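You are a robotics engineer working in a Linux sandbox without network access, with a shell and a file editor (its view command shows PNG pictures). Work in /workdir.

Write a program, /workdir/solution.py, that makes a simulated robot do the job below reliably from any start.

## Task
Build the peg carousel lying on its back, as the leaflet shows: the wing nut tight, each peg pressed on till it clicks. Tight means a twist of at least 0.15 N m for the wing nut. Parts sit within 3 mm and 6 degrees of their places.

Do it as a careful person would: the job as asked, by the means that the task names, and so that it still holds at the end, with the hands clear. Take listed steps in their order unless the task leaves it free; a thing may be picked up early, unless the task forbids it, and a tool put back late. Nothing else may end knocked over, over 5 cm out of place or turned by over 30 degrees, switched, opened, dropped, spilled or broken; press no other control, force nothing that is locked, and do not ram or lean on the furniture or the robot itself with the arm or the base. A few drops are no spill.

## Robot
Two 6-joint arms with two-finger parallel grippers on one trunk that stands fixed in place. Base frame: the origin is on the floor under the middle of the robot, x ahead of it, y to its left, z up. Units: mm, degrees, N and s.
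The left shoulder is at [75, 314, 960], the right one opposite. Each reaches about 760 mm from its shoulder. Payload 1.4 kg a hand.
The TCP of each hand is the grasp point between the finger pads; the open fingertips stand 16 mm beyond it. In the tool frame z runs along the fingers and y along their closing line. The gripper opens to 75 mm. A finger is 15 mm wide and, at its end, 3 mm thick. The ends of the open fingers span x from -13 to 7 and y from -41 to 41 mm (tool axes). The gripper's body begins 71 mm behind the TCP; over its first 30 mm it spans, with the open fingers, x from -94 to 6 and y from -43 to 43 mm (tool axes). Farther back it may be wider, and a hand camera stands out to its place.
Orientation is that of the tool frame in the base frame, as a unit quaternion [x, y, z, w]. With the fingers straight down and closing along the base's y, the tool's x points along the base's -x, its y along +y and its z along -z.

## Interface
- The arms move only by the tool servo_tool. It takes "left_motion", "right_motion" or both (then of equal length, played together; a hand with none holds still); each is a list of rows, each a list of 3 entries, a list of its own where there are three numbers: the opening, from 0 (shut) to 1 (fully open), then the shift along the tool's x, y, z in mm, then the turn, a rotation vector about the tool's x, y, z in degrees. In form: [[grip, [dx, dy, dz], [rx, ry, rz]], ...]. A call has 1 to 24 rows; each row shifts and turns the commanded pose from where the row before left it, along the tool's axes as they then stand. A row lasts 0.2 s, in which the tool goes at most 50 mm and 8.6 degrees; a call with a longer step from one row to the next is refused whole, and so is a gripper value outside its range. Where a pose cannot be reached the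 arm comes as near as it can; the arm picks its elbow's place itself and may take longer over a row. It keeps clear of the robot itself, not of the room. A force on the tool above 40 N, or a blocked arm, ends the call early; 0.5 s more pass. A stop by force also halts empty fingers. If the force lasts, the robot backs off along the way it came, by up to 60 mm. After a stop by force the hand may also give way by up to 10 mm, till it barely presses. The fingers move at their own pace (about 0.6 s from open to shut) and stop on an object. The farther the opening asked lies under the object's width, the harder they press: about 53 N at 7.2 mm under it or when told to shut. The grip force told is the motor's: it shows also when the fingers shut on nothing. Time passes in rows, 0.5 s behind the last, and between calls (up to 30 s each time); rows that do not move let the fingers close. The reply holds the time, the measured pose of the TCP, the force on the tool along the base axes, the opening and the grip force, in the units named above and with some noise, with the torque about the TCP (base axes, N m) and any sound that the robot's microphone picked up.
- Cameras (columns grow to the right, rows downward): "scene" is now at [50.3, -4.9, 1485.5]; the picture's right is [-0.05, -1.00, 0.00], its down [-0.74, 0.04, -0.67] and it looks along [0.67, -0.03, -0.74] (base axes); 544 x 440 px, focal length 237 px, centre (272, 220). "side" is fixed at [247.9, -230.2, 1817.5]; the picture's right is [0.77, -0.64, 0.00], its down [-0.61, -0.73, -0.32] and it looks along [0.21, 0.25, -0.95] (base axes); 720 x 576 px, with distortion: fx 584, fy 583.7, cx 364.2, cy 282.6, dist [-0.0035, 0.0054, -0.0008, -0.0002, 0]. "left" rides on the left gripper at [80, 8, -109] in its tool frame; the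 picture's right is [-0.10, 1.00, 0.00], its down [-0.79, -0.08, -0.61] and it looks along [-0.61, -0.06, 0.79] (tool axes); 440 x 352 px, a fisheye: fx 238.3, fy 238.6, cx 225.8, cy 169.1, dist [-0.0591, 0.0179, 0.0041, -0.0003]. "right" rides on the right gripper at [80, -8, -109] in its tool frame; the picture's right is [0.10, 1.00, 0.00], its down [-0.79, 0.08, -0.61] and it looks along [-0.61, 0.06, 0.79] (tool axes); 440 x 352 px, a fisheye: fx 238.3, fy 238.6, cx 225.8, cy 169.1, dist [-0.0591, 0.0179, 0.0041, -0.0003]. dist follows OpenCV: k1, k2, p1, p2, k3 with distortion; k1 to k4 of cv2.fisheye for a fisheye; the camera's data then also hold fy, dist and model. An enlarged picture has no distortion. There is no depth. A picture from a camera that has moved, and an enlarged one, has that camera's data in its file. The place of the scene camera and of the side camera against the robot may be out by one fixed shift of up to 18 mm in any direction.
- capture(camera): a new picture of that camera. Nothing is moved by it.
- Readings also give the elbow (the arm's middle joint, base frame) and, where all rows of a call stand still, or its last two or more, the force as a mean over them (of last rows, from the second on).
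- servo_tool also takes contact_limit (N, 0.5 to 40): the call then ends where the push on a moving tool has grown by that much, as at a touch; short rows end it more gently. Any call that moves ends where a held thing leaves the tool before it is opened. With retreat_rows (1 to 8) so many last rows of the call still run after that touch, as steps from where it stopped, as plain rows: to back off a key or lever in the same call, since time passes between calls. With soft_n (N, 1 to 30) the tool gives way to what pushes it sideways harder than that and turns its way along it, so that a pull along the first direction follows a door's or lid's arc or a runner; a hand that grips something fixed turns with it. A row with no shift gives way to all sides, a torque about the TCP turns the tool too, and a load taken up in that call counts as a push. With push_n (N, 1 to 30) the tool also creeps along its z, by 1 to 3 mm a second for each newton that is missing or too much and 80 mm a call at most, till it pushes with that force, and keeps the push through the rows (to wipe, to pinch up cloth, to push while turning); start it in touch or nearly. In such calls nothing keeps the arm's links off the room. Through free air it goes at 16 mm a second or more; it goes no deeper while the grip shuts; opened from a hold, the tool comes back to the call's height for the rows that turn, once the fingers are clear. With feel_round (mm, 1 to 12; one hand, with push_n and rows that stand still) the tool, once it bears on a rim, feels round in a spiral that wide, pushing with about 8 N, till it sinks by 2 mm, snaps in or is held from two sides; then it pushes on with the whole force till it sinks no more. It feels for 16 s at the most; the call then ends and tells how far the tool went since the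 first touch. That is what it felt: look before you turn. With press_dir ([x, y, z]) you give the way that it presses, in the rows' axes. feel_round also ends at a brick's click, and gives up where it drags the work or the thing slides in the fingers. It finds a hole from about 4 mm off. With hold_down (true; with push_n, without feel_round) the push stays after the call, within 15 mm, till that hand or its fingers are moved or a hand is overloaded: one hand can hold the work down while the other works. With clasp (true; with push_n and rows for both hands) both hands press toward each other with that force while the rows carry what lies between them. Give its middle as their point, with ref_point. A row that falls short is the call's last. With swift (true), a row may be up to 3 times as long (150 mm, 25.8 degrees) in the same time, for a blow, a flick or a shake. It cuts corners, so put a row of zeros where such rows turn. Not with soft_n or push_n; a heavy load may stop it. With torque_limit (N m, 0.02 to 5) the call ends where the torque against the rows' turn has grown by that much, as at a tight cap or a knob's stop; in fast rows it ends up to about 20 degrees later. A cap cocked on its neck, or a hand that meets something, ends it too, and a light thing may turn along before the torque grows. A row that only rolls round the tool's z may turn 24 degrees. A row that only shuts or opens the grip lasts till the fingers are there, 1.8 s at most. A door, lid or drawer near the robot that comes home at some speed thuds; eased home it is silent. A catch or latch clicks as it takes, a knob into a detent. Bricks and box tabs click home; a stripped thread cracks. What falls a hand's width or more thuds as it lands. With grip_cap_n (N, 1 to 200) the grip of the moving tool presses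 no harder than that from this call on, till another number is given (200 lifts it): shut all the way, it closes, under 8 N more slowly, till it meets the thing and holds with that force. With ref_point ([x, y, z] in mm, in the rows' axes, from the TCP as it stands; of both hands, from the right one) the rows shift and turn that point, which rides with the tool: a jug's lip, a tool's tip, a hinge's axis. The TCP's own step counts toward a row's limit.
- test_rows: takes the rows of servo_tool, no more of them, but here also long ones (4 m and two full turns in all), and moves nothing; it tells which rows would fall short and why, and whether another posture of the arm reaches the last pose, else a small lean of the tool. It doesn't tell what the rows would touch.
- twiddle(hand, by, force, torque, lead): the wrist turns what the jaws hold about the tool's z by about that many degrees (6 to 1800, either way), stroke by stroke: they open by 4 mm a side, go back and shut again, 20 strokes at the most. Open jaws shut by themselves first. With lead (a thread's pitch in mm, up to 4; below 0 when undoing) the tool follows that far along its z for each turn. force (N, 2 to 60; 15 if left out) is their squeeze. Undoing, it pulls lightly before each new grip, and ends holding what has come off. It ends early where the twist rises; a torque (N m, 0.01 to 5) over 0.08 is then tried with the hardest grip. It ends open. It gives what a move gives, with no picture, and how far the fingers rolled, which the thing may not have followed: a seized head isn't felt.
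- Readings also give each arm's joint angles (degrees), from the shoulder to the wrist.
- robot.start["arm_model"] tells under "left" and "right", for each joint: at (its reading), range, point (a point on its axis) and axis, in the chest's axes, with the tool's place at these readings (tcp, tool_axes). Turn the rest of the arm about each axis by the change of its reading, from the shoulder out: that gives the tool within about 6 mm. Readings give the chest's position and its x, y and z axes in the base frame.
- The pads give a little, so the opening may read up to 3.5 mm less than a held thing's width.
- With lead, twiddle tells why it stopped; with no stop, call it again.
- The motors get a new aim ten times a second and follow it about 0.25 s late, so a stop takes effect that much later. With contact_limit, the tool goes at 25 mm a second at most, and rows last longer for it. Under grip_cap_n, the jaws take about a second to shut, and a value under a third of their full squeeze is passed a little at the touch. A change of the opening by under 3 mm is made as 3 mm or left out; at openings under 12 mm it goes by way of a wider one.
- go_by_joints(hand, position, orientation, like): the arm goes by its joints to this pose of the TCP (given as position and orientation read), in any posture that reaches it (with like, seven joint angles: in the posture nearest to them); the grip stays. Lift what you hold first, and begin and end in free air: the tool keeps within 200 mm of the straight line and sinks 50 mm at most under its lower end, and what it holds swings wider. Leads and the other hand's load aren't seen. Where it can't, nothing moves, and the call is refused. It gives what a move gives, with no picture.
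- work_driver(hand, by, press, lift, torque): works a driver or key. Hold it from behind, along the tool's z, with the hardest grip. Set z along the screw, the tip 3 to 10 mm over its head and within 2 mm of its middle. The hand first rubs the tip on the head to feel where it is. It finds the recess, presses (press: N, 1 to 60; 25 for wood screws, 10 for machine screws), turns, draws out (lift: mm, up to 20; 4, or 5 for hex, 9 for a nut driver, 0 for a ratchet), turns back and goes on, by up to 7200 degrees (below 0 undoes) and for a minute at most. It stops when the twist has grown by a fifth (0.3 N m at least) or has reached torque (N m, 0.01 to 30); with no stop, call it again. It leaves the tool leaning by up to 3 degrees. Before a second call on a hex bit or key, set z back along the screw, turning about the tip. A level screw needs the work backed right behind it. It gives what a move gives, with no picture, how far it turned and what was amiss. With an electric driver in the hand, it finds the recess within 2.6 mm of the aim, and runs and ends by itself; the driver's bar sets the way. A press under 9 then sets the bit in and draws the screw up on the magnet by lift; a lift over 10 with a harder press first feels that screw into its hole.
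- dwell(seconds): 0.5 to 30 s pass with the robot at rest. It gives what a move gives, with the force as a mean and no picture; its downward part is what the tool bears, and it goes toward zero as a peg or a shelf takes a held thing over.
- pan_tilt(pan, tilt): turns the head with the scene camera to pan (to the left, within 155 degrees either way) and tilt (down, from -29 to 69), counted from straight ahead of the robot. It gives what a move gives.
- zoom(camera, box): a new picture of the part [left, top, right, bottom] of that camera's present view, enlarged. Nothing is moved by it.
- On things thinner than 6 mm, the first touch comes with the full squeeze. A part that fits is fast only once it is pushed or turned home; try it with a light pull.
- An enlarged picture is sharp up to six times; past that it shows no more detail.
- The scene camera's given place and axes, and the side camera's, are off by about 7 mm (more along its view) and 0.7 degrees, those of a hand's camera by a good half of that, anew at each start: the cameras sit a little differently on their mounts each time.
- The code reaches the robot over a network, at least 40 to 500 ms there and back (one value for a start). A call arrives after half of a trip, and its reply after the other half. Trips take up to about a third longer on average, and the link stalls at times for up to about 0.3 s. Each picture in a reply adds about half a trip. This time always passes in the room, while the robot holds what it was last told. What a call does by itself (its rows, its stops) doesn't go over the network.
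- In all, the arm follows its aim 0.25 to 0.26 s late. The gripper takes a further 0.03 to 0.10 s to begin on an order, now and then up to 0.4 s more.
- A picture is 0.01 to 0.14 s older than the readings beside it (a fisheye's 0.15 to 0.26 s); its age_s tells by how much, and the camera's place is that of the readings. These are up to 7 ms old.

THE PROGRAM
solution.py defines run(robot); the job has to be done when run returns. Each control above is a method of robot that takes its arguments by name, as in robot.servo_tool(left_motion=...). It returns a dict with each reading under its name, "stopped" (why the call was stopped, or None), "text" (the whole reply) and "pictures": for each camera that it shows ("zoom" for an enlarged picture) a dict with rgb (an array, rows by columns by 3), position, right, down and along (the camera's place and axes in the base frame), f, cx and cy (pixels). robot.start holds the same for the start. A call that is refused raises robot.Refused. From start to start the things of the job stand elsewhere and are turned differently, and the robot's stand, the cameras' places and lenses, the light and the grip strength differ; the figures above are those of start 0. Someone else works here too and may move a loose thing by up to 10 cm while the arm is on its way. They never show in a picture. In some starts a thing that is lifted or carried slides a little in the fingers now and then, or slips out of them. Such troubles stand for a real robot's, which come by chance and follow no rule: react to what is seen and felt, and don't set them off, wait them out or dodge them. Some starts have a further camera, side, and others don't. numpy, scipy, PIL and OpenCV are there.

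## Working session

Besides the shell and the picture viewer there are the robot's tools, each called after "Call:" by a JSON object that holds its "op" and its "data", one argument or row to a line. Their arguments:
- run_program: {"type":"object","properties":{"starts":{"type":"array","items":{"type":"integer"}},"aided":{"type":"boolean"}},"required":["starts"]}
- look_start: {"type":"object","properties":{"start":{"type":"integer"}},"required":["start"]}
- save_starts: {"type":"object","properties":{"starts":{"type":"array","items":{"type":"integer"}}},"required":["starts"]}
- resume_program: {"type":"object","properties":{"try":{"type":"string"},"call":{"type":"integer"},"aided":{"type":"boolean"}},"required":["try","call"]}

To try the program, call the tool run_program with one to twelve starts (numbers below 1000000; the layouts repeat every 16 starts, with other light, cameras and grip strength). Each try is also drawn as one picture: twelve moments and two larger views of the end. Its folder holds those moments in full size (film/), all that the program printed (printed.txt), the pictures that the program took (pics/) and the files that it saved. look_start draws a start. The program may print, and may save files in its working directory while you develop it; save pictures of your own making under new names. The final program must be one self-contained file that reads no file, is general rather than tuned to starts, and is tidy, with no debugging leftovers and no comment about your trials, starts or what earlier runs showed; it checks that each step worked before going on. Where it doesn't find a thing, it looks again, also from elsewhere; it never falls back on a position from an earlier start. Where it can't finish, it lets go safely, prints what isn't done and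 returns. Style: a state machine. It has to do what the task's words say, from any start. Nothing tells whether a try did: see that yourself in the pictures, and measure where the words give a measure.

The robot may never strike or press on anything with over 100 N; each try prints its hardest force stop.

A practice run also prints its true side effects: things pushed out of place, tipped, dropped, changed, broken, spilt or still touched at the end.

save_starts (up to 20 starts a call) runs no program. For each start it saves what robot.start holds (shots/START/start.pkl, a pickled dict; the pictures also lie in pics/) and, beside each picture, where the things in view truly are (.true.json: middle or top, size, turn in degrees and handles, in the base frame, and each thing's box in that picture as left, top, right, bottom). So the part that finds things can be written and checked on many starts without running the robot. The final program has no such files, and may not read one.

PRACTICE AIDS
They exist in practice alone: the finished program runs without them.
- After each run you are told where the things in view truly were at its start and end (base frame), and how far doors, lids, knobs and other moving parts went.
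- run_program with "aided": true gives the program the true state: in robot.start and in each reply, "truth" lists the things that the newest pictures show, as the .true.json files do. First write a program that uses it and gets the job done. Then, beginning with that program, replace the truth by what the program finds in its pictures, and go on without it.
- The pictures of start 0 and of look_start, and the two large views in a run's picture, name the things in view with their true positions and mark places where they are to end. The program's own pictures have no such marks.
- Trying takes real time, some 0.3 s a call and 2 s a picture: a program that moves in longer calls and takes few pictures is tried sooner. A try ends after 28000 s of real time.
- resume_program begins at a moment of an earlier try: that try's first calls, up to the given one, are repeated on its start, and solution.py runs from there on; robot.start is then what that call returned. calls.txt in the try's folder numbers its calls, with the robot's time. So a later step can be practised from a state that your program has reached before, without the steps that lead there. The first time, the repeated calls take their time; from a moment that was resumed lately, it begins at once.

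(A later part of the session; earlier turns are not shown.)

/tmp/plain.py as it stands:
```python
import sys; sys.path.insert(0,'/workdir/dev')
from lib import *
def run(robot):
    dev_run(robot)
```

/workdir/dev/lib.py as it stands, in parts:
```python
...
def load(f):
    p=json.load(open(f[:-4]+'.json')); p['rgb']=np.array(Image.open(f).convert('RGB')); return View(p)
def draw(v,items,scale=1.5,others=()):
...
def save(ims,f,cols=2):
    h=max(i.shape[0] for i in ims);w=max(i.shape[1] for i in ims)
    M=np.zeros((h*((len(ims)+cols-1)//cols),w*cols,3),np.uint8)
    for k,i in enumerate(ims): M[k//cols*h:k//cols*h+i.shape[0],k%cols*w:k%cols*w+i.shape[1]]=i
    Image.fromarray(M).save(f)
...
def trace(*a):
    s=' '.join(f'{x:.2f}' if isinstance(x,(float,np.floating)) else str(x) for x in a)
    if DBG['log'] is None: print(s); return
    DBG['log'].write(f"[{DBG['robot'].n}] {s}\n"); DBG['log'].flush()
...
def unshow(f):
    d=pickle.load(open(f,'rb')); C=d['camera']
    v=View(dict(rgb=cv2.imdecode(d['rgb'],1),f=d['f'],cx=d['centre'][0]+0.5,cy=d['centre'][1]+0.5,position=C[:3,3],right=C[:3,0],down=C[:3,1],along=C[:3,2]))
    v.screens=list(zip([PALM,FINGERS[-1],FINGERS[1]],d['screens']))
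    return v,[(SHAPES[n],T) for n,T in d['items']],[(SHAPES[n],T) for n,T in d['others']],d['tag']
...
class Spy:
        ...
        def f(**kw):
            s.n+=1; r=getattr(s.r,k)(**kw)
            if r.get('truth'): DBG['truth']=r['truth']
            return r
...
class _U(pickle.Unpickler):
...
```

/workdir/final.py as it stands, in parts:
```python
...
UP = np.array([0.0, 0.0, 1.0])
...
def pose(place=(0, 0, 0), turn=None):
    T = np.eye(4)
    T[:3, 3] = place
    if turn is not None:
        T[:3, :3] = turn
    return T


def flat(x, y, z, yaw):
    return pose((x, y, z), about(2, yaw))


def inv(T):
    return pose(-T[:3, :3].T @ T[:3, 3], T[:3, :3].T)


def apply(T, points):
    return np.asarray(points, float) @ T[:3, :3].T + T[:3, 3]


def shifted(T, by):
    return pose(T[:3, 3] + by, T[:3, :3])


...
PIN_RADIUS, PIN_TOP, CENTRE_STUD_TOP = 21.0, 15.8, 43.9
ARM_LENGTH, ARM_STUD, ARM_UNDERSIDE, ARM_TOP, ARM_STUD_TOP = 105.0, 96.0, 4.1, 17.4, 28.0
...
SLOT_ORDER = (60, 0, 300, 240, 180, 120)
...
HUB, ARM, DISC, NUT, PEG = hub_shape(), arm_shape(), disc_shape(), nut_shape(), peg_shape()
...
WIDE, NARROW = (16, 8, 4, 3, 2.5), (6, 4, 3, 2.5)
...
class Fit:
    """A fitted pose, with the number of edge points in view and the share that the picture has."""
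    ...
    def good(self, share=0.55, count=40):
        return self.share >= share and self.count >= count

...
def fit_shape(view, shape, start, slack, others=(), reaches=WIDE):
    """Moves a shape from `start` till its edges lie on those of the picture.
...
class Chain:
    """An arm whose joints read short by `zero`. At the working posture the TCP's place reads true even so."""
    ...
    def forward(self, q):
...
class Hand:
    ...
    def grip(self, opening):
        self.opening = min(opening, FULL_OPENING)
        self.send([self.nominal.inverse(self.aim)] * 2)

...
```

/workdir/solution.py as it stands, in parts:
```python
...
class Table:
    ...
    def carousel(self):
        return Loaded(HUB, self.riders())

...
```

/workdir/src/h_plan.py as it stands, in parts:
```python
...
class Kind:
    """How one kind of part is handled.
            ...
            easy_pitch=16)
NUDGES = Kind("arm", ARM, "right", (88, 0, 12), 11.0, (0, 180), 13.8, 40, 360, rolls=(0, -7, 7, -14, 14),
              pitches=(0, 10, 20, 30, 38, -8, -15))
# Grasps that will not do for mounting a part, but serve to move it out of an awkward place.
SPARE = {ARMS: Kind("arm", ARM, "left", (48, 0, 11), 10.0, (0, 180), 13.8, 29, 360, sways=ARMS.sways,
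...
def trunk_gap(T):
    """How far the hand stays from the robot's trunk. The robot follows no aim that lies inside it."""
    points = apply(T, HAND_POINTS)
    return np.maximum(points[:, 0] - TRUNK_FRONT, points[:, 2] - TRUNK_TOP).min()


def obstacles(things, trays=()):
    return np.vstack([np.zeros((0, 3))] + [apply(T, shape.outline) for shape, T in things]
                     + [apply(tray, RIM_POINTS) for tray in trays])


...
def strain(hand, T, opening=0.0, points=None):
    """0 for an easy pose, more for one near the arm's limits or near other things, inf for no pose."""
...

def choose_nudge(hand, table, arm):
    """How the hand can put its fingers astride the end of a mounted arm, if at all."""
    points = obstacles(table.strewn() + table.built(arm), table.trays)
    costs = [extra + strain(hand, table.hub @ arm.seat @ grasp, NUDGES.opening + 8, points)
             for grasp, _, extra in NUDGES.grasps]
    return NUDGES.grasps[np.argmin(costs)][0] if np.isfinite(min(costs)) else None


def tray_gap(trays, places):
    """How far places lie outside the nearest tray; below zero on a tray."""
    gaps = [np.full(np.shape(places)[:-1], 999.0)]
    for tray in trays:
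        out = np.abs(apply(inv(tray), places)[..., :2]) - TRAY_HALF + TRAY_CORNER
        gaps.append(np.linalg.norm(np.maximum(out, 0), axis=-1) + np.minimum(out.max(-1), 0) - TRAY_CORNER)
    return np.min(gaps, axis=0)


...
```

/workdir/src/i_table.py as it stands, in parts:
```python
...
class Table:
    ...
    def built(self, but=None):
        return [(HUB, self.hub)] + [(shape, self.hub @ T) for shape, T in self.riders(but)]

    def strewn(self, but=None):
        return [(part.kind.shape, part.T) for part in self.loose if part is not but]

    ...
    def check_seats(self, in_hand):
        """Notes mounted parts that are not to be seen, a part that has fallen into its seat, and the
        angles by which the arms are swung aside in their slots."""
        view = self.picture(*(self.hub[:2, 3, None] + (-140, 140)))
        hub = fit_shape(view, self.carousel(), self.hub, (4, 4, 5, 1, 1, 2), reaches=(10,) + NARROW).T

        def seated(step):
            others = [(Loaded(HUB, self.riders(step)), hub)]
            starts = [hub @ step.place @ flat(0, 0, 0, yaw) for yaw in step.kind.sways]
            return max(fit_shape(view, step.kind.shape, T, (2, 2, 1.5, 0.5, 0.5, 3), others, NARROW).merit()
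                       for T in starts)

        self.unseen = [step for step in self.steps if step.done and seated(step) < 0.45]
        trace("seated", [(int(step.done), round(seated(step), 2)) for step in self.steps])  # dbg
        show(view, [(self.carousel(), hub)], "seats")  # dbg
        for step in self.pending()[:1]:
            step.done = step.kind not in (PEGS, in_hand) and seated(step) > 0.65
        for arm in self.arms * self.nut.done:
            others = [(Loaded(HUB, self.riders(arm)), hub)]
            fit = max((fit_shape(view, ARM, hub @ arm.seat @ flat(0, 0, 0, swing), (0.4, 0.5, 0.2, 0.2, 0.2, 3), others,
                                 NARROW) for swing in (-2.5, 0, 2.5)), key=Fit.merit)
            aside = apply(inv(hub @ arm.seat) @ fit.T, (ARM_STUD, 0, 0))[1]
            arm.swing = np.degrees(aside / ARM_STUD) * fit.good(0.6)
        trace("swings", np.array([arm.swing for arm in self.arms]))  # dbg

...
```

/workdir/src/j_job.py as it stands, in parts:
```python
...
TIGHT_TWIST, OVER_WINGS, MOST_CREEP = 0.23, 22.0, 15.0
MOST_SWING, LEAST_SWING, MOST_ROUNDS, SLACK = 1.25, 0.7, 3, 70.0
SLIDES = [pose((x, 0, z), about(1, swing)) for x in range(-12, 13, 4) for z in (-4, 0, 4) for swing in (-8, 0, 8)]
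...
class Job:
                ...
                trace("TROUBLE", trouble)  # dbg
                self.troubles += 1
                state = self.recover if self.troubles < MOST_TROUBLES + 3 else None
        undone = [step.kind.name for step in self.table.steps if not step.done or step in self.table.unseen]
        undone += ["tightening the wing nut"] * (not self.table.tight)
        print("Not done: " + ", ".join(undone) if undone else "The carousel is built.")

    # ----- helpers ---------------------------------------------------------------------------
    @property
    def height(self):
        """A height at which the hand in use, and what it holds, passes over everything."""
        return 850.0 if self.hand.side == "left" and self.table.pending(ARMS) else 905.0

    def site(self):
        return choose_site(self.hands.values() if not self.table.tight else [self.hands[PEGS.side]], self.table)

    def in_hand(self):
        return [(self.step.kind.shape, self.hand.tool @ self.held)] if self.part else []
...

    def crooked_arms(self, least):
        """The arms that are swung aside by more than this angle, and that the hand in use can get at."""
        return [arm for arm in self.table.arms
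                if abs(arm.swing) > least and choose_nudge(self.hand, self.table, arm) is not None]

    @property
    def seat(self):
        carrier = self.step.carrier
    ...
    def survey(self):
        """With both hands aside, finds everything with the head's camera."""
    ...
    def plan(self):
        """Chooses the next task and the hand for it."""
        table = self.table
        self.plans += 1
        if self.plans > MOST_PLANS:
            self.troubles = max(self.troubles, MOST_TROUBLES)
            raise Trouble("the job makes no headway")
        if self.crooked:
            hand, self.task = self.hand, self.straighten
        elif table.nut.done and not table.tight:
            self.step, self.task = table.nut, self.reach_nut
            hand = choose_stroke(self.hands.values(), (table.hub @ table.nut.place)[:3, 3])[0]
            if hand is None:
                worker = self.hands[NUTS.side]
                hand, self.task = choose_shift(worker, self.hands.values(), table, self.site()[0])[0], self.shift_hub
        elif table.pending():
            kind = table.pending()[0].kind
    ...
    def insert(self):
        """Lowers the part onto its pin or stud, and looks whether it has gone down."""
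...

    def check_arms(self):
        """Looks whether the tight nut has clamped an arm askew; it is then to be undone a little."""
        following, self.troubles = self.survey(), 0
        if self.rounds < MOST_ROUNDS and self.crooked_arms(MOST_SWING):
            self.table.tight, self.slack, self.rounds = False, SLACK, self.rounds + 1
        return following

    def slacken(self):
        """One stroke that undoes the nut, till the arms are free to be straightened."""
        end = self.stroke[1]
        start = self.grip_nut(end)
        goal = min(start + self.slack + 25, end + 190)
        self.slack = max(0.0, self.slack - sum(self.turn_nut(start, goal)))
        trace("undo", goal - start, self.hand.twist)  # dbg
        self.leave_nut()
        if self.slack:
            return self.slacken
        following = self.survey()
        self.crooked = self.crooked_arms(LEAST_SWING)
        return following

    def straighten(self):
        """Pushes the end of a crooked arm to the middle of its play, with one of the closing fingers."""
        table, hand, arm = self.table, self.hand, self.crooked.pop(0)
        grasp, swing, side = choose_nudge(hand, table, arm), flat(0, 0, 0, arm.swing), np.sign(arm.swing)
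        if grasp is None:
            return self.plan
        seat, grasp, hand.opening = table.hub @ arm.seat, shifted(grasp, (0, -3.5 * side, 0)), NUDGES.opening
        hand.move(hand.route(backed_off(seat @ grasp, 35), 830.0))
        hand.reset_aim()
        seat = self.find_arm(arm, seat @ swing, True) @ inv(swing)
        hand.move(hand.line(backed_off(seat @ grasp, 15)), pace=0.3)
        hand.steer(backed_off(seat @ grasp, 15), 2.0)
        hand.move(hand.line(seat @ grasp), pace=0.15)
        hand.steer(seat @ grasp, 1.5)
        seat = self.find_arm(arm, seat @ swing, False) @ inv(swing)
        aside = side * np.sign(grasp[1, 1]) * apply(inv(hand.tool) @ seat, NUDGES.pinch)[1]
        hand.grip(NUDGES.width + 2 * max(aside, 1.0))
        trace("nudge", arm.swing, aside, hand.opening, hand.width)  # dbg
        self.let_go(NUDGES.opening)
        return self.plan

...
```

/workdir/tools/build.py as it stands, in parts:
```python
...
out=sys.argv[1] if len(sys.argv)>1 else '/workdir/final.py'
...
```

View /workdir/v/a.png

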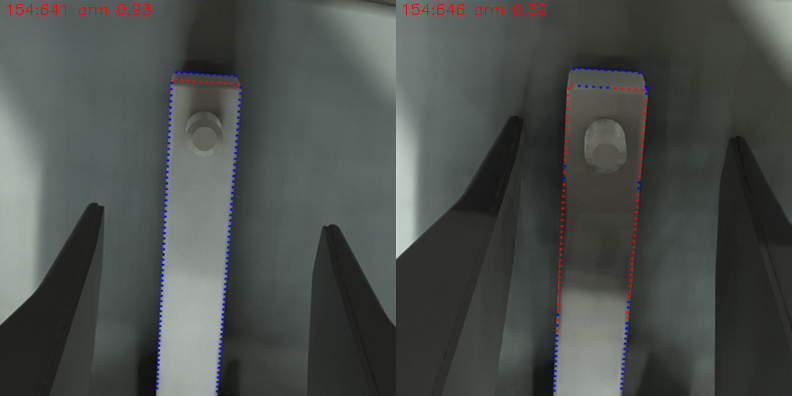

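```bash
cd /workdir && cat > dev/t_path.py <<'E'
import sys,glob,pickle; sys.path.insert(0,'/workdir/dev')
import lib; from lib import *
np.set_printoptions(precision=1,suppress=True,linewidth=200)
d=glob.glob(f'/workdir/runs/{sys.argv[1]}*')[0]; lo,hi=int(sys.argv[2]),int(sys.argv[3])
ck=sorted(f for f in glob.glob(d+'/ck_*.pkl') if int(f[-8:-4])<=lo)[-1]
job,name=lib._U(open(ck,'rb')).load()
for n,side,j,a,F,M,w,z in pickle.load(open(d+'/calls.pkl','rb')):
    if lo<=n<=hi:
        h=job.hands[side]; T=Chain(h.nominal.base,z).forward(j); A=Chain(h.nominal.base,z).forward(a)
        print(n,side[0],T[:3,3],'aim-',(A-T)[:3,3],'z',T[:3,2].round(2).tolist(),'j',j,'F',F,'w',w,'gap %.0f'%trunk_gap(T))
E
python dev/t_path.py 050_start154 638 650; python dev/t_path.py 050_start154 776 788;  python dev/t_path.py 050_start157 693 718; grep -n "" runs/050_start154/calls.txt | sed -n 645,652p | cut -c1-200
```

```text
638 r [318.8 -58.5 789.9] aim- [0.  0.  1.9] z [-0.0, -0.01, -1.0] j [ 46.2  38.1  84.8  56.3  -0.5 -18. ] F [ 0.9 -0.6 -0.8] w 39.8 gap 88
639 r [275.3  33.4 796.4] aim- [1.3 2.9 0. ] z [-0.27, -0.03, -0.96] j [ 49.3  54.1  58.5  77.6 -11.1  44.2] F [-0.5 -1.4  0.3] w 39.8 gap 53
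642 r [266.7  31.6 778.2] aim- [ 1.9  4.  -1. ] z [-0.27, -0.03, -0.96] j [ 50.   54.5  62.2  73.4 -11.2  44.4] F [-1.5 -2.5  0. ] w 39.8 gap 35
643 r [269.5  36.1 776.9] aim- [-1.  -0.5  0.3] z [-0.26, -0.01, -0.97] j [ 50.   54.5  62.3  72.  -11.6  44.5] F [2.2 3.  0.1] w 39.8 gap 35
644 r [263.8  31.8 762.5] aim- [0.9 3.5 0.2] z [-0.26, -0.03, -0.96] j [ 50.3  55.8  63.6  70.4 -11.3  44.8] F [ 0.5  0.1 -0.9] w 39.8 gap 24
645 r [265.2  34.8 762.1] aim- [-0.7  0.3  0. ] z [-0.26, -0.01, -0.97] j [ 50.2  55.8  63.7  69.6 -11.7  44.8] F [ 0.1 -0.4  0.8] w 39.8 gap 24
647 r [265.2  34.7 762.2] aim- [-0.7  0.4 -0.1] z [-0.26, -0.01, -0.97] j [ 50.2  55.7  63.7  69.6 -11.7  44.8] F [ 0.8  0.6 -0. ] w 19.0 gap 24
648 r [265.5  34.4 762.1] aim- [-0.3  0.3  0.1] z [-0.26, -0.01, -0.97] j [ 50.2  55.7  63.8  69.5 -11.7  44.9] F [-0.7  0.4 -1. ] w 18.7 gap 25
649 r [265.7  34.3 762.1] aim- [-0.5  0.4  0.1] z [-0.26, -0.01, -0.97] j [ 50.1  55.7  63.8  69.5 -11.7  44.8] F [ 0.   0.1 -0.1] w 39.8 gap 25
650 r [265.5  33.1 788.6] aim- [0.2 1.2 3.5] z [-0.27, -0.01, -0.96] j [ 50.1  52.8  62.8  73.8 -11.7  44.8] F [ 0.5  1.4 -1.6] w 39.8 gap 45
776 r [321.6 -46.8 791.3] aim- [0.6 0.2 2.5] z [-0.0, -0.0, -1.0] j [ 47.   39.5  81.9  57.4  -0.7 -16.7] F [-0.1  0.7 -0.7] w 39.8 gap 90
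777 r [276.4  43.5 797.3] aim- [ 0.8  3.1 -0.8] z [-0.26, -0.03, -0.96] j [ 50.   55.7  55.1  79.1 -11.3  45. ] F [-0.8 -1.2 -0.1] w 39.8 gap 54
780 r [266.3  42.8 776.7] aim- [1.9 3.  0.4] z [-0.26, -0.03, -0.96] j [ 51.   56.3  59.   74.4 -11.4  45.4] F [-1.1 -0.1  0.8] w 39.8 gap 34
781 r [269.7  45.8 775.4] aim- [-1.6 -0.8  0.4] z [-0.25, -0.02, -0.97] j [ 51.   56.2  59.1  73.3 -11.3  45.5] F [ 2.6  1.5 -0.1] w 39.8 gap 33
782 r [263.6  41.8 763.1] aim- [ 0.7  3.6 -0.4] z [-0.26, -0.03, -0.96] j [ 51.2  57.3  60.6  71.8 -11.6  45.7] F [-1.  -1.4  0.2] w 39.8 gap 23
783 r [264.6  44.8 762.3] aim- [-0.3  0.6  0.4] z [-0.26, -0.01, -0.97] j [ 51.2  57.3  60.6  71.  -12.   45.7] F [ 2.   2.7 -0.9] w 39.8 gap 24
785 r [264.3  44.6 762.3] aim- [0.  0.8 0.4] z [-0.26, -0.02, -0.97] j [ 51.2  57.3  60.7  71.1 -11.9  45.9] F [ 1.4  1.1 -0.2] w 18.0 gap 24
786 r [264.5  44.5 762.3] aim- [-0.2  0.1  0. ] z [-0.26, -0.01, -0.97] j [ 51.2  57.2  60.8  70.9 -12.   45.8] F [2.3 2.9 0.2] w 18.0 gap 24
787 r [264.5  44.4 762.3] aim- [-0.2  0.2 -0. ] z [-0.26, -0.02, -0.97] j [ 51.2  57.3  60.7  71.1 -11.9  45.8] F [2.4 2.6 0.1] w 39.8 gap 24
788 r [265.1  43.7 788.8] aim- [-0.6  0.7  3.5] z [-0.26, -0.02, -0.96] j [ 51.   54.3  59.7  75.1 -11.9  45.7] F [ 1.3  1.7 -0.9] w 39.8 gap 45
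693 r [310.4 -63.  790.7] aim- [0.3 0.6 2.3] z [-0.0, 0.0, -1.0] j [ 46.3  38.5  84.3  58.2   1.2 -18.2] F [ 0.7  0.2 -0.7] w 39.6 gap 79
694 r [267.3  27.8 796.1] aim- [0.8 2.2 0.3] z [-0.26, -0.02, -0.96] j [49.3 54.5 58.2 79.6 -9.2 44.3] F [-0.5 -1.1 -0.5] w 39.6 gap 52
697 r [258.9  28.  775.4] aim- [1.9 2.2 1.8] z [-0.26, -0.03, -0.96] j [50.3 56.  60.6 75.9 -9.2 44.3] F [-1.9 -2.1  0. ] w 39.6 gap 32
698 r [260.9  30.3 776.8] aim- [-0.6 -0.7  0.5] z [-0.26, -0.02, -0.97] j [50.3 55.9 60.1 75.8 -9.3 44.2] F [ 1.2  0.5 -1. ] w 39.6 gap 33
699 r [254.9  28.1 762.5] aim- [2.1 1.8 0.1] z [-0.26, -0.03, -0.96] j [50.7 56.9 62.  73.3 -9.2 44.8] F [-2.2 -1.6  0.8] w 39.6 gap 21
700 r [255.1  28.5 762.4] aim- [ 1.2  1.3 -0.6] z [-0.26, -0.03, -0.97] j [50.7 56.8 62.2 73.1 -9.3 44.9] F [ 2.1  1.2 -0.2] w 39.6 gap 21
701 r [255.   28.6 762.5] aim- [ 1.2  1.2 -0.7] z [-0.26, -0.03, -0.97] j [50.7 56.8 62.2 73.1 -9.3 44.9] F [2.6 1.4 1.1] w 39.6 gap 21
702 r [254.8  28.5 762.5] aim- [ 1.8  0.9 -0.9] z [-0.26, -0.03, -0.97] j [50.8 56.8 62.2 73.1 -9.3 44.8] F [-0.2  0.4  0.6] w 39.6 gap 21
703 r [255.2  28.5 762.4] aim- [ 1.4  0.9 -0.9] z [-0.26, -0.03, -0.97] j [50.7 56.8 62.1 73.1 -9.3 44.9] F [2.1 1.4 1.3] w 39.6 gap 21
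704 r [255.2  28.5 762.5] aim- [ 1.1  1.3 -0.6] z [-0.26, -0.03, -0.97] j [50.7 56.8 62.3 73.  -9.3 44.8] F [1.4 1.4 1. ] w 39.6 gap 21
705 r [255.2  28.6 762.5] aim- [ 1.1  1.2 -0.6] z [-0.26, -0.03, -0.97] j [50.7 56.8 62.2 73.  -9.3 44.9] F [1.9 1.6 1. ] w 39.6 gap 21
706 r [255.2  28.6 762.5] aim- [ 1.   1.2 -0.5] z [-0.26, -0.03, -0.97] j [50.7 56.8 62.2 73.  -9.3 44.9] F [ 2.3  1.8 -0.3] w 39.6 gap 21
707 r [255.4  28.3 762.6] aim- [ 0.8  1.5 -0.6] z [-0.26, -0.03, -0.97] j [50.7 56.7 62.3 73.  -9.3 44.8] F [1.7 2.  1.5] w 39.6 gap 21
708 r [255.6  28.2 762.5] aim- [ 0.9  1.5 -0.5] z [-0.26, -0.03, -0.97] j [50.6 56.8 62.3 73.  -9.3 44.8] F [ 1.8  2.6 -0.9] w 39.6 gap 21
709 r [255.6  28.2 762.5] aim- [ 1.1  1.3 -0.6] z [-0.26, -0.03, -0.97] j [50.6 56.8 62.3 73.  -9.3 44.8] F [ 2.8  3.2 -0.1] w 39.6 gap 21
710 r [255.3  28.3 762.5] aim- [ 1.4  1.2 -0.6] z [-0.26, -0.03, -0.97] j [50.7 56.7 62.3 73.  -9.3 44.8] F [ 2.4  2.7 -0.1] w 39.6 gap 21
711 r [255.4  28.3 762.5] aim- [ 1.   1.4 -0.6] z [-0.26, -0.03, -0.97] j [50.7 56.8 62.3 73.  -9.3 44.8] F [1.4 2.  0.1] w 39.6 gap 21
712 r [255.4  28.2 762.5] aim- [ 1.1  1.5 -0.6] z [-0.26, -0.03, -0.97] j [50.6 56.7 62.3 73.  -9.3 44.8] F [1.8 1.7 1. ] w 39.6 gap 21
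713 r [255.4  28.3 762.5] aim- [ 1.2  1.3 -0.6] z [-0.26, -0.03, -0.97] j [50.7 56.8 62.3 73.  -9.3 44.8] F [2.2 1.5 0.2] w 39.6 gap 21
715 r [255.1  29.2 762.7] aim- [ 1.5  0.4 -0.8] z [-0.26, -0.02, -0.97] j [50.7 56.6 62.5 72.7 -9.4 44.8] F [1.6 1.9 0.1] w 16.0 gap 21
716 r [254.8  29.2 762.7] aim- [ 0.3 -0.  -0. ] z [-0.26, -0.02, -0.97] j [50.7 56.7 62.4 72.8 -9.5 44.8] F [ 0.7  1.2 -0.4] w 16.0 gap 21
717 r [255.5  32.1 762.9] aim- [-0.4 -2.9 -0.3] z [-0.26, -0.01, -0.97] j [50.7 56.7 62.2 72.4 -9.9 44.9] F [ 0.4  0.8 -0.1] w 40.0 gap 22
718 r [255.   32.1 789.5] aim- [0.5 0.  3.5] z [-0.26, -0.01, -0.96] j [ 50.8  53.9  61.   76.8 -10.   44.9] F [ 1.2  1.  -0.4] w 40.0 gap 42
645:645 1075.4 s servo_tool
646:646 1075.5 s zoom
647:647 1077.2 s servo_tool
648:648 1078.1 s servo_tool
649:649 1079.3 s servo_tool
650:650 1081.1 s servo_tool
651:651 1086.6 s servo_tool
652:652 1088.4 s servo_tool
```

```bash
cd /workdir && for s in 148 149 150 151 152 153; do echo "== $s"; grep -E "swings|TROUBLE" -A1 runs/050_start$s/log.txt | grep -E "swings|TROUBLE|SWING" | grep -v "0\. 0\. 0\. 0\. 0\. 0\." | grep -v " \.  " | cut -c1-100; grep SWING runs/050_start$s/log.txt | tail -1; done
```

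```text
== 148
[615] swings [1.1 0.8 0.9 2.3 2.3 2.4]
[647] swings [0.9 0.9 1.1 2.1 1.9 2. ]
[749] swings [-1.   0.4 -0.4 -0.1 -0.4 -0.3]
[1056] swings [-1.   0.4 -0.  -0.2 -0.2 -0.1]
[1040] SWING hub 455 -72 -31 |  -1   1  -0   1   0  -0 | nut 144 z768
== 149
[577] swings [-2.7 -2.1  1.6  2.4  2.5  1.2]
[621] swings [-2.9 -2.1  1.5  2.   1.7  0.8]
[739] swings [ 0.5  0.4 -0.1 -0.1  0.3  0.2]
[1026] swings [ 0.   0.1  0.4 -0.1  0.9 -0. ]
[1013] SWING hub 457 -28 -177 |   0   0   0  -1   0   0 | nut 137 z768
== 150
[573] swings [1.1 1.3 2.6 2.  2.4 2.4]
[605] swings [0.6 0.7 2.3 2.  2.1 2.2]
[698] swings [ 0.8 -0.4 -0.7 -0.4 -0.6  0.2]
[993] swings [ 0.9 -0.2 -0.8 -0.1 -1.1  0.4]
[980] SWING hub 461 -111 -1 |   1  -1  -1  -1  -1   0 | nut 136 z768
== 151
[575] swings [ 2.3  2.7 -0.6 -0.6 -0.7  2.3]
[617] swings [ 2.3  2.7 -0.6 -0.7 -0.6  2.2]
[713] swings [ 0.4  2.2  2.7 -0.1 -2.7 -2.4]
[768] swings [ 0.5  2.5  2.7 -0.  -2.7 -2.5]
[862] swings [ 2.1  1.2 -1.9 -1.4  0.8  1.6]
[909] swings [ 2.3  1.6 -1.6 -1.4  1.   1.7]
[1020] swings [-0.1 -0.1  3.  -0.3  0.1  0.1]
[1403] TROUBLE the peg will not go down
[1413] swings [-0.3 -0.8  2.5 -0.1  0.3 -0.3]
[1452] swings [-0.2 -0.6  2.7  0.   0.4 -0.2]
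[1402] SWING hub 356 -137 -179 |  -0  -0   3  -0   1  -0 | nut 137 z768
== 152
[604] swings [1.6 0.  0.  2.3 2.7 2.2]
[647] swings [1.8 0.  2.2 0.  2.1 2.2]
[741] swings [-2.2 -0.   0.5 -2.  -2.4  1.5]
[784] swings [-2.5 -0.   0.4 -2.1 -2.5  0.9]
[875] swings [ 2.5 -0.  -0.  -2.5  2.1 -0.2]
[918] swings [ 2.5 -0.  -0.  -2.3  1.5 -0.3]
[1005] swings [-0.  -0.  -0.9  1.9  0.4 -0.9]
[1480] swings [-1.  -0.5  0.   0.  -0.1 -1.4]
[1467] SWING hub 367 63 84 |  -1   0  -0   2   0  -1 | nut 136 z768
== 153
[674] swings [-0.   0.8  0.7  1.2  1.1  1.9]
[708] swings [-0.4  0.9  1.1  0.9  0.5  1.6]
[783] swings [-0.2 -0.7 -1.  -1.4  0.9 -1.4]
[814] swings [-0.2 -0.5 -1.  -1.6  0.9 -1.5]
[895] swings [-0.1 -0.8 -0.1  0.5  0.1  1.6]
[927] swings [-0.2 -0.7 -0.1  0.2 -0.1  1.3]
[969] swings [-0.1 -0.7 -0.   0.4 -0.  -0.7]
[1285] swings [ 0.2 -0.3  0.5  0.8 -0.  -0.7]
[1276] SWING hub 469 -89 103 |   0   0   1   1   0   0 | nut 140 z768
```

```bash
cd /workdir && cat dev/t_swing.py; grep -E "seated" runs/050_start152/log.txt | cut -c1-200 | sed -n 2,9p; ls runs/050_start152 | grep -i seats | head; python tools/multi.py 050 152:600 152:601 -x1.0 2>&1 | tail -2; cat tools/multi.py | head -30
```

```text
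import sys; sys.path.insert(0,'/workdir/dev')
from lib import *
def swings_of(v,hub,others):
    arms=[hub@flat(0,0,0,s)@pose((PIN_RADIUS,0,0)) for s in SLOT_ORDER]; out=[];sh=[]
    rest=[(HUB,hub)]+[o for o in others if o[0] is not ARM]
    for seat in arms:
        oth=rest+[(ARM,a) for a in arms if a is not seat]
        fit=max((fit_shape(v,ARM,seat@flat(0,0,0,y),(0.4,0.5,0.2,0.2,0.2,3),oth,NARROW) for y in (-2.5,0,2.5)),key=Fit.merit)
        out.append(apply(inv(seat)@fit.T,(ARM_STUD,0,0))[1]); sh.append((round(fit.share,2),fit.count))
    return np.array(out),sh
for run,n0 in (('047_start133',571),('047_start138',548)):
    print(run)
    for f in sorted(_g.glob(f'/workdir/runs/{run}/dbg_*.pkl')) if 0 else sorted(__import__('glob').glob(f'/workdir/runs/{run}/dbg_*.pkl')):
        if int(f[-10:-6])<n0: continue
        v,items,others,tag=unshow(f)
        if items and items[0][0] is HUB and tag.split()[0] in('sight','seats'):
            o,sh=swings_of(v,items[0][1],others)
            print(f[-10:-4],tag,v.size,'%.2f px/mm'%(v.f/np.linalg.norm(v.camera[:3,3]-items[0][1][:3,3])),np.degrees(o/96),sh)
[604] seated [(1, 0.68), (1, 0.49), (1, 0.48), (1, 0.67), (1, 0.64), (1, 0.56), (1, 0.72), (1, 0.79), (0, 0.09), (0, 0.06), (0, 0.09), (0, 0.06), (0, 0.11), (0, 0.06)]
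[647] seated [(1, 0.7), (1, 0.51), (1, 0.63), (1, 0.53), (1, 0.58), (1, 0.74), (1, 0.68), (1, 0.85), (0, 0.09), (0, 0.08), (0, 0.04), (0, 0.1), (0, 0.09), (0, 0.35)]
[741] seated [(1, 0.71), (1, 0.53), (1, 0.59), (1, 0.64), (1, 0.63), (1, 0.71), (1, 0.7), (1, 0.82), (0, 0.09), (0, 0.09), (0, 0.09), (0, 0.03), (0, 0.07), (0, 0.36)]
[784] seated [(1, 0.7), (1, 0.53), (1, 0.59), (1, 0.57), (1, 0.63), (1, 0.73), (1, 0.71), (1, 0.86), (0, 0.09), (0, 0.09), (0, 0.05), (0, 0.04), (0, 0.08), (0, 0.36)]
[875] seated [(1, 0.68), (1, 0.46), (1, 0.47), (1, 0.69), (1, 0.64), (1, 0.56), (1, 0.69), (1, 0.78), (0, 0.03), (0, 0.12), (0, 0.04), (0, 0.04), (0, 0.08), (0, 0.07)]
[918] seated [(1, 0.7), (1, 0.51), (1, 0.25), (1, 0.66), (1, 0.57), (1, 0.74), (1, 0.69), (1, 0.84), (0, 0.04), (0, 0.11), (0, 0.05), (0, 0.04), (0, 0.1), (0, 0.22)]
[1005] seated [(1, 0.49), (1, 0.49), (1, 0.66), (1, 0.66), (1, 0.61), (1, 0.65), (1, 0.71), (1, 0.84), (0, 0.1), (0, 0.04), (0, 0.08), (0, 0.12), (0, 0.08), (0, 0.08)]
[1480] seated [(1, 0.6), (1, 0.64), (1, 0.45), (1, 0.47), (1, 0.65), (1, 0.78), (1, 0.72), (1, 0.83), (1, 0.85), (1, 0.85), (1, 0.8), (1, 0.86), (1, 0.82), (1, 0.76)]
import sys,glob; sys.path.insert(0,'/workdir/dev')
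from lib import *
# multi.py RUN start:call ...   (last dbg picture at or before the call)
ims=[]; sc=float([a[2:] for a in sys.argv if a.startswith('-x')][0]) if any(a.startswith('-x') for a in sys.argv) else 0.7
for a in [a for a in sys.argv[2:] if not a.startswith('-')]:
    s,n=a.split(':'); fs=[f for f in sorted(glob.glob(f'/workdir/runs/{sys.argv[1]}_start{s}/dbg_*.pkl')) if int(f.split('dbg_')[1][:4])<=int(n)]
    v,items,others,tag=unshow(fs[-1]); im=draw(v,items,sc,others); cv2.putText(im,f'{a} {tag}',(4,14),0,0.5,(255,0,0),1); ims.append(im)
save(ims,'/workdir/v/a.png',min(len(ims),int(1600/max(i.shape[1] for i in ims))))
```

```bash
cd /workdir && cat > dev/t_seats.py <<'E'
import sys,glob; sys.path.insert(0,'/workdir/dev')
from lib import *
ims=[]
for a in sys.argv[2:]:
    s,n=a.split(':')
    for f in sorted(glob.glob(f'/workdir/runs/{sys.argv[1]}_start{s}/dbg_{int(n):04d}*.pkl')):
        v,items,others,tag=unshow(f)
        if tag=='seats': ims.append(draw(v,items,1.3,others))
save(ims,'/workdir/v/a.png',2)
E
python dev/t_seats.py 050 152:604 152:918
```

```text
(no output)
```

View /workdir/v/a.png

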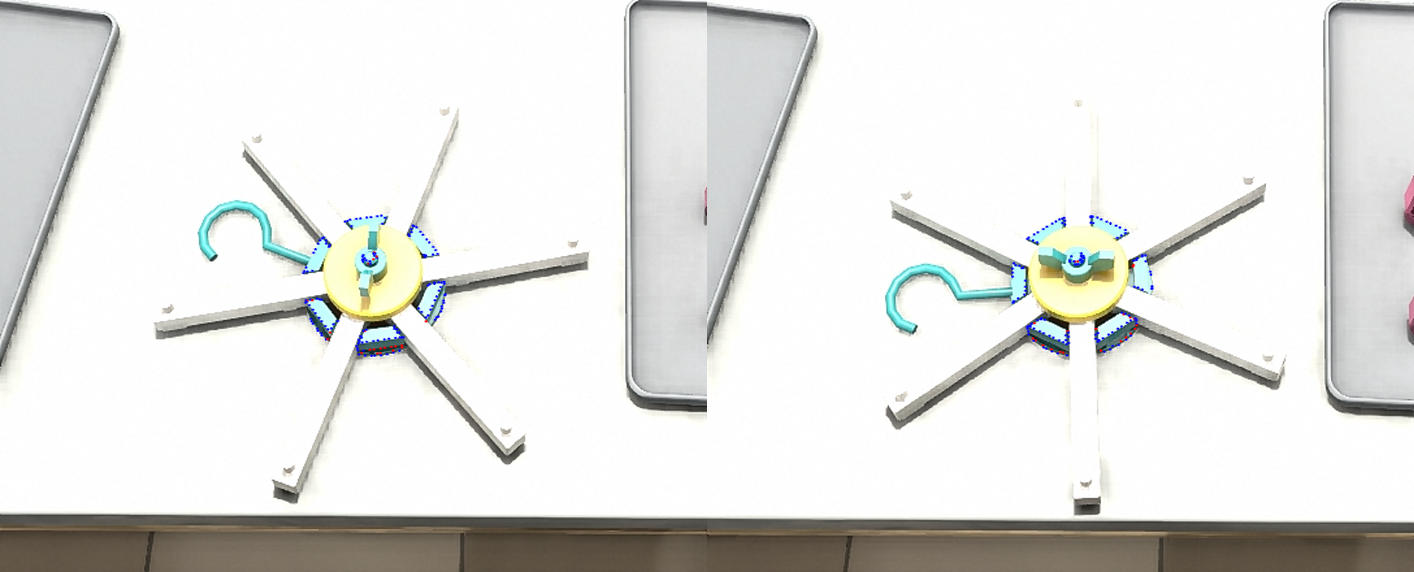

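```bash
cd /workdir && cat > dev/t_swing2.py <<'E'
import sys,glob,re; sys.path.insert(0,'/workdir/dev')
from lib import *
rows=[]
for d in sorted(glob.glob('/workdir/runs/050_start*')):
    L=open(d+'/log.txt',errors='ignore').read().split('\n')
    sw=[(int(re.match(r'\[(\d+)',l)[1]),l.split('|')[1].split()) for l in L if 'SWING' in l]
    for f in sorted(glob.glob(d+'/dbg_*.pkl')):
        n=int(f.split('dbg_')[1][:4])
        if n<500 or not any(f'[{n}] swings' in l for l in L): continue
        v,items,others,tag=unshow(f)
        if tag!='seats': continue
        tr=[s for k,s in sw if k<=n][-1]
        if '.' in tr: continue
        hub=items[0][1]; allo=list(items[1:])+list(others)
        arms=[hub@flat(0,0,0,s)@pose((PIN_RADIUS,0,0)) for s in SLOT_ORDER]
        rest=[(HUB,hub)]+[o for o in allo if o[0] is not ARM]
        for seat,t in zip(arms,tr):
            oth=rest+[(ARM,a) for a in arms if a is not seat]
            fit=max((fit_shape(v,ARM,seat@flat(0,0,0,y),(0.4,0.5,0.2,0.2,0.2,3),oth,NARROW) for y in (-2.5,0,2.5)),key=Fit.merit)
            rows.append((fit.share,fit.count,np.degrees(apply(inv(seat)@fit.T,(ARM_STUD,0,0))[1]/96),float(t)))
R=np.array(rows); print(len(R))
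for lo,hi in ((0,.3),(.3,.4),(.4,.5),(.5,.6),(.6,.7),(.7,.8),(.8,1.1)):
    r=R[(R[:,0]>=lo)&(R[:,0]<hi)]
    if len(r): e=r[:,2]-r[:,3]; print(lo,hi,len(r),'rms %.2f max %.1f'%(np.sqrt((e**2).mean()),abs(e).max()), np.round(r[:,2:].T,1).tolist() if hi<=.6 else '')
E
time python dev/t_swing2.py
```

```text
504
0 0.3 1 rms 0.21 max 0.2 [[-2.2], [-2.0]]
0.4 0.5 1 rms 0.93 max 0.9 [[0.9], [-0.0]]
0.5 0.6 12 rms 0.47 max 0.9 [[1.6, 2.6, 1.5, 2.3, -1.0, -0.8, -1.2, -2.0, -1.1, -1.4, -0.9, 1.5], [1.0, 3.0, 2.0, 3.0, -1.0, -1.0, -1.0, -2.0, -2.0, -2.0, -1.0, 2.0]]
0.6 0.7 16 rms 0.57 max 1.1 
0.7 0.8 18 rms 0.57 max 1.2 
0.8 1.1 456 rms 0.53 max 1.7 
real	1m6.882s
user	1m9.183s
sys	0m0.456s
```

```bash
cd /workdir && grep -n "class Fit" -A22 src/d_view.py; cat tools/ed.py
```

```text
130:class Fit:
131-    """A fitted pose, with the number of edge points in view and the share that the picture has."""
132-
133-    def __init__(self, T, count=0, share=0.0, spread=None):
134-        self.T, self.count, self.share = T, count, share
135-        self.spread = np.eye(6) * 1e4 if spread is None else spread
136-
137-    def good(self, share=0.55, count=40):
138-        return self.share >= share and self.count >= count
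139-
140-    def merit(self):
141-        return self.share * self.count / (self.count + 20)
142-
143-    def surplus(self):
144-        """How many more edge points were found than missed."""
145-        return self.count * (2 * self.share - 1)
146-
147-
148-def fit_shape(view, shape, start, slack, others=(), reaches=WIDE):
149-    """Moves a shape from `start` till its edges lie on those of the picture.
150-
151-    `slack` is how far it may stray: mm along, then degrees about, its own axes. A seventh unknown,
152-    `bleed`, is by how many pixels light areas spread into dark ones."""
def sub(f,a,b,n=1):
    s=open(f).read(); assert s.count(a)>=1,(f,a); open(f,'w').write(s.replace(a,b) if n==0 else s.replace(a,b,n))
def cut(f,a,b,new=''):
    s=open(f).read(); i=s.index(a); j=s.index(b,i) if b else len(s); open(f,'w').write(s[:i]+new+s[j:])
```

```bash
cd /workdir && python - <<'E'
import sys; sys.path.insert(0,'tools'); from ed import *
f='src/h_plan.py'
cut(f,'NUDGES = Kind(','# Grasps that will not do','''NUDGES = Kind("arm", ARM, "right", (88, 0, 13), 11.0, (0, 180), 13.8, 40, 360, rolls=(0, -7, 7, -14, 14),
              pitches=(0, 8, 16, 22, -6, -10))
''')
cut(f,'def choose_nudge','def tray_gap','''def choose_nudge(hands, table, arm):
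    """The hand and grasp, if any, that put the fingers astride the end of a mounted arm, well clear of the nut."""
    over_nut = (NUT, shifted(table.hub @ table.nut.place, 8 * UP))
    points = obstacles(table.strewn() + table.built(arm) + [over_nut], table.trays)
    best = (np.inf, None, None)
    for (rank, hand), (grasp, _, extra) in itertools.product(enumerate(hands), NUDGES.grasps):
        cost = 2 * rank + extra + strain(hand, table.hub @ arm.seat @ grasp, NUDGES.opening + 8, points)
        best = min(best, (cost, hand, grasp), key=lambda option: option[0])
    trace("nudge cost", best[0])  # dbg
    return best[1:]


''')
sub('src/i_table.py','np.degrees(aside / ARM_STUD) * fit.good(0.6)','np.degrees(aside / ARM_STUD) * fit.good(0.25)')
f='src/j_job.py'
cut(f,'    def crooked_arms','    @property\n    def seat','''    def crooked_arms(self, least):
        """The arms that are swung aside by more than this angle, each with a hand that can get at it."""
        hands = sorted(self.hands.values(), key=lambda hand: hand is not self.hand)
        pairs = [(choose_nudge(hands, self.table, arm)[0], arm) for arm in self.table.arms if abs(arm.swing) > least]
        return [(hand, arm) for first in hands for hand, arm in pairs if hand is first]

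''')
sub(f,'hand, self.task = self.hand, self.straighten','hand, self.task = self.crooked[0][0], self.straighten')
sub(f,'table, hand, arm = self.table, self.hand, self.crooked.pop(0)','table, (hand, arm) = self.table, self.crooked.pop(0)')
sub(f,'choose_nudge(hand, table, arm), flat','choose_nudge([hand], table, arm)[1], flat')
sub(f,'hand.grip(NUDGES.width + 2 * max(aside, 1.0))','hand.grip(NUDGES.width + 2 * max(aside + OVERRUN, 1.0))')
sub(f,'MOST_SWING, LEAST_SWING, MOST_ROUNDS, SLACK = 1.25, 0.7, 3, 70.0','MOST_SWING, LEAST_SWING, MOST_ROUNDS, SLACK, OVERRUN = 1.25, 0.7, 3, 70.0, 1.0')
E
cat > dev/t_nudge.py <<'E'
import sys,glob,re; sys.path.insert(0,'/workdir/dev')
import lib; from lib import *
for d in sorted(glob.glob('/workdir/runs/050_start*')):
    L=open(d+'/log.txt',errors='ignore').read().split('\n')
    n=next(int(re.match(r'\[(\d+)',l)[1]) for l in L if 'STATE straighten' in l)
    job,name=lib._U(open(f'{d}/ck_{n:04d}.pkl','rb')).load(); t=job.table
    hands=sorted(job.hands.values(),key=lambda h:h is not job.hand); H=t.hub
    for turn in (0,20,40):
        t.hub=H@flat(0,0,0,turn); out=[]
        for arm in t.arms:
            h,g=choose_nudge(hands,t,arm)
            if g is None: out.append('   ---      '); continue
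            i=[k for k,o in enumerate(NUDGES.grasps) if o[0] is g][0]
            pts=obstacles(t.strewn()+t.built(arm)+[(NUT,shifted(t.hub@t.nut.place,8*UP))],t.trays)
            out.append('%s%3d%4d%4d %2.0f'%(h.side[0],(0,180)[i//30],(0,8,16,22,-6,-10)[i//5%6],(0,-7,7,-14,14)[i%5],strain(h,t.hub@arm.seat@g,48,pts)))
        print(d[-3:],job.hand.side[0],t.hub[:2,3].round(),'|'.join(out))
E
python dev/t_nudge.py 2>&1 | grep -v "nudge cost"
```

```text
145 r [415. -14.] r180   0   0  0|r180   0   0  0|r  0   0   0  0|l  0   0   0  0|r  0  16   0  0|r  0   0   0  0
145 r [415. -14.] r180   0   0  0|r180   0   0  0|r  0   0   0  0|r  0  16   0  0|r  0  22   0  0|r  0   0   0  0
145 r [415. -14.] r180   0   0  0|r180   0   0  0|r  0   0   0  0|r  0  16   0  0|r  0  22   0  0|r  0   8   0  0
146 r [383. -89.] r  0   0   0  0|r  0   0   0  0|r  0   8   0  0|r  0   0   0  0|r180   0   0  0|r180  -6   0  0
146 r [383. -89.] r180   0   0  0|r  0   0   0  0|r  0   8   0  0|r  0   0   0  0|r  0   0   0  0|r180   0   0  0
146 r [383. -89.] r180 -10   0  0|r  0   0   0  0|r  0   8   0  0|r  0   0   0  0|r  0   0   0  0|r180   0   0  0
147 r [434.  13.] r180   0   0  0|r  0  16   0  0|l  0   0   0  0|r  0  22  -7  0|r180   0   0  0|r180   0   0  0
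147 r [434.  13.] r180   0   0  0|r  0   0   0  0|l  0   0   0  0|l  0  22   0  0|r  0   0   0  0|r180   0   0  0
147 r [434.  13.] r180   0   0  0|r  0   0   0  0|l180   0   0  0|l  0  16   0  0|r  0  22   0  0|r180   0   0  0
148 r [434. -46.] r  0   0   0  0|r  0  16   0  0|r  0  16   0  0|r  0   0   0  0|r180   0   0  0|r180   0   0  0
148 r [434. -46.] r  0   0   0  0|r  0  16   0  0|r  0  22   0  0|r  0   8   0  0|r180   0   0  0|r180   0   0  0
148 r [434. -46.] r180   0   0  0|r  0   0   0  0|r  0  22   0  0|r  0  16   0  0|r  0   0   0  0|r180   0   0  0
149 r [434. -36.] r  0   0   0  0|l  0   0   0  0|r  0  22   0  0|r180   0   0  0|r180   0   0  0|r180   0   0  0
149 r [434. -36.] r  0   0   0  0|l180   0   0  0|r  0  22   0  0|r  0   0   0  0|r180   0   0  0|r180   0   0  0
149 r [434. -36.] r180   0   0  0|r  0  16   0  0|r  0  22   0  0|r  0  16   0  0|r180   0   0  0|r180   0   0  0
150 r [431. -88.] r180   0   0  0|r  0   0   0  0|r  0  16   0  0|r  0  16   0  0|r  0   0   0  0|r180   0   0  0
150 r [431. -88.] r180   0   0  0|r  0   0   0  0|r  0  16   0  0|r  0  16   0  0|r  0   0   0  0|r180   0   0  0
150 r [431. -88.] r180   0   0  0|r180   0   0  0|r  0   8   0  0|r  0  16   0  0|r  0   8   0  0|r180   0   0  0
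151 r [ 306. -118.] r  0   0   0  0|r180 -10  -7  5|   ---      |r  0   0   0  0|r  0   0   0  0|r  0   0   0  0
151 r [ 306. -118.] r  0   0   0  0|r180  -6  -7  0|   ---      |l180   0   0  0|r  0   0   0  0|r  0   0   0  0
151 r [ 306. -118.] r  0   0   0  0|r180   0   0  0|   ---      |r180 -10   7  1|r  0   0   0  0|r  0   0   0  0
152 r [354.  64.] r  0   8   0  0|l  0   0   0  0|r  0  16   0  0|r  0   0   0  0|r180   0   0  0|r180 -10   0  3
152 r [354.  64.] r180 -10   0  0|l180   0   0  0|l  0   0   0  0|r  0   0   0  0|r180   0   0  0|r180 -10   0  3
152 r [354.  64.] r180 -10   0  3|r  0  16   0  0|l  0   0   0  0|r  0   8   0  0|r180   0   0  0|r180   0   0  0
153 r [429. -95.] r180   0   0  0|r  0   0   0  0|r  0  16   0  0|r  0  16   0  0|r180   0   0  0|r180   0   0  0
153 r [429. -95.] r180   0   0  0|r  0   0   0  0|r  0  16   0  0|r  0  16   0  0|r  0   8   0  0|r180   0   0  0
153 r [429. -95.] r180   0   0  0|r180   0   0  0|r  0   8   0  0|r  0  16   0  0|r  0   8   0  0|r180   0   0  0
154 r [374.  40.] r  0   0   0  0|r180   0   0  0|r180 -10   0  2|r  0   0   0  0|l  0   0   0  0|r  0  22   0  0
154 r [374.  40.] r  0   0   0  0|r180   0   0  0|r180  -6   0  0|r180   0   0  0|l180   0   0  0|l  0   0   0  0
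154 r [374.  40.] r  0  16   0  0|r180   0   0  0|r180   0   0  0|r180 -10   0  0|r  0  16   0  0|l  0   0   0  0
157 r [365.  33.] r  0   0   0  0|l  0   0   0  0|l  0   0   0  0|r  0   0   0  0|r180   0   0  0|r180 -10   0  2
157 r [365.  33.] r180  -6   0  0|l180   0   0  0|l  0   0   0  0|r  0   0   0  0|r180   0   0  0|r180 -10   0  1
157 r [365.  33.] r180 -10   0  2|r  0  16   0  0|l  0   0   0  0|r  0  16   0  0|r180   0   0  0|r180   0   0  0
160 r [435.  58.] r  0   0   0  0|l180   0   0  0|l  0  16   0  0|l  0  22   0  0|r180   0   0  0|r180   0   0  0
160 r [435.  58.] r180   0   0  0|l180   0   0  0|l  0   0   0  0|l  0  22   0  0|r180   0   0  0|r180   0   0  0
160 r [435.  58.] r180   0   0  0|r180 -10   0  1|l  0   0   0  0|l  0  22   0  0|r180 -10   0  1|r180   0   0  0
```

```bash
cd /workdir && grep -E "SWING|site|shift" runs/050_start151/log.txt | cut -c1-130 | awk 'NR<=4 || (NR%3==0)' | head -36
```

```text
[12] SWING hub 452 -136 -162 |   .   .   .   .   .   . | nut 
[12] plan arm [inf] [ 454.  -121.9] -161.80 site [ 327. -105.] 320.33 edge 188.00
[17] STATE shift_hub
[17] shift right [ 452.1 -135.9] -166.83 to [ 324. -120.] -16.83 grasp [ 0.  0. 90.]
[34] plan arm [0.] [ 326.1 -124. ] -16.67 site [ 324. -120.] 6.32 edge 186.14
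[106] SWING hub 328 -120 -12 |  -2   0   .   .   .   . | nut 
[140] SWING hub 329 -121 -11 |  -2  -2  -2   .   .   . | nut 
[177] plan arm [inf] [ 331.2 -127.8] -16.35 site [ 327. -126.] 4.31 edge 188.70
[193] SWING hub 325 -120 -134 |   3   3   3   3   .   . | nut 
[227] plan arm [1.6] [ 319.9 -120.1] -135.93 site [ 327. -126.] 22.58 edge 189.62
[286] SWING hub 321 -120 -132 |   3   3  -0  -3  -2  -0 | nut 
[318] SWING hub 321 -120 -132 |   3   3  -0  -3  -2  -0 | nut 180 z789
[342] SWING hub 312 -120 -132 |   3   3  -2  -1  -2   1 | nut 156 z775
[400] SWING hub 315 -121 -131 |   3  -1  -3  -3  -1   2 | nut -25 z773
[451] SWING hub 307 -122 -130 |   3   1  -3  -3  -3   2 | nut 156 z772
[502] SWING hub 305 -122 -130 |   3   2  -3  -3  -3   2 | nut -27 z770
[554] SWING hub 306 -121 -132 |   2   3  -1  -1  -1   2 | nut 157 z768
[617] SWING hub 309 -116 -142 |   2   3  -1  -1  -1   2 | nut -128 z768
[662] SWING hub 305 -110 -143 |   1   2   3  -0  -3   0 | nut -128 z768
[704] SWING hub 307 -115 -171 |   1   3   3  -0  -3  -3 | nut 139 z768
[733] SWING hub 312 -109 -171 |   1   3   3   1  -2  -2 | nut 139 z768
[786] SWING hub 312 -103 -171 |   3   3   3  -1  -2  -2 | nut -129 z768
[822] SWING hub 312 -103 -171 |   3   3  -2  -1   1   1 | nut -129 z768
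[868] STATE shift_hub
[909] SWING hub 326 -119 -148 |   3   2  -2  -2   1   2 | nut -169 z768
[957] SWING hub 325 -118 -148 |  -1  -1   3  -3   0   2 | nut -170 z768
[1011] SWING hub 324 -119 -155 |   0  -1   3  -1   0   0 | nut 137 z768
[1093] plan peg [ 0.  14.9  0.   0.   0. ] [ 327.2 -123. ] -158.71 site [ 351. -135.] 27.08 edge 184.10
[1193] SWING hub 323 -120 -155 |  -1  -1   3  -1   0  -1 | nut 136 z768
[1201] plan peg [inf  0.  0.] [ 308.7 -120.3] -159.03 site [ 351. -135.] 61.21 edge 182.17
[1276] SWING hub 321 -119 -156 |  -0   0   3  -0   1   0 | nut 137 z768
[1285] STATE shift_hub
[1300] plan peg [0.] [ 347.7 -134.2] 176.34 site [ 351. -135.] 1.54 edge 190.14
[1361] SWING hub 355 -135 -178 |  -1  -1   3  -0   0   0 | nut 137 z768
[1386] SWING hub 355 -136 -178 |  -1  -1   3  -0   0   0 | nut 137 z768
[1413] plan peg [9.8] [ 357.5 -139.1] -178.52 site [ 351. -135.] 2.78 edge 190.00
```

```bash
cd /workdir && python - <<'E'
import sys; sys.path.insert(0,'tools'); from ed import *
f='src/j_job.py'
cut(f,'    def check_arms','    def slacken','''    def check_arms(self):
        """Looks whether the tight nut has clamped an arm askew. The nut is then to be undone a little or,
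        if no hand can get at that arm, given another stroke, which turns the whole carousel."""
        following, self.troubles = self.survey(), 0
        if self.rounds < MOST_ROUNDS and any(abs(arm.swing) > MOST_SWING for arm in self.table.arms):
            self.table.tight, self.rounds = False, self.rounds + 1
            self.slack = SLACK * bool(self.crooked_arms(MOST_SWING))
        return following

''')
sub(f,'1.25, 0.7, 3, 70.0, 1.0','1.25, 0.7, 5, 70.0, 1.0')
E
sed -i '/trace("nudge cost"/d' src/h_plan.py; cp /tmp/plain.py solution.py; python tools/build.py
```

```text
/workdir/final.py 1994 lines; long: []
undefined []
unused [] attrs []
```

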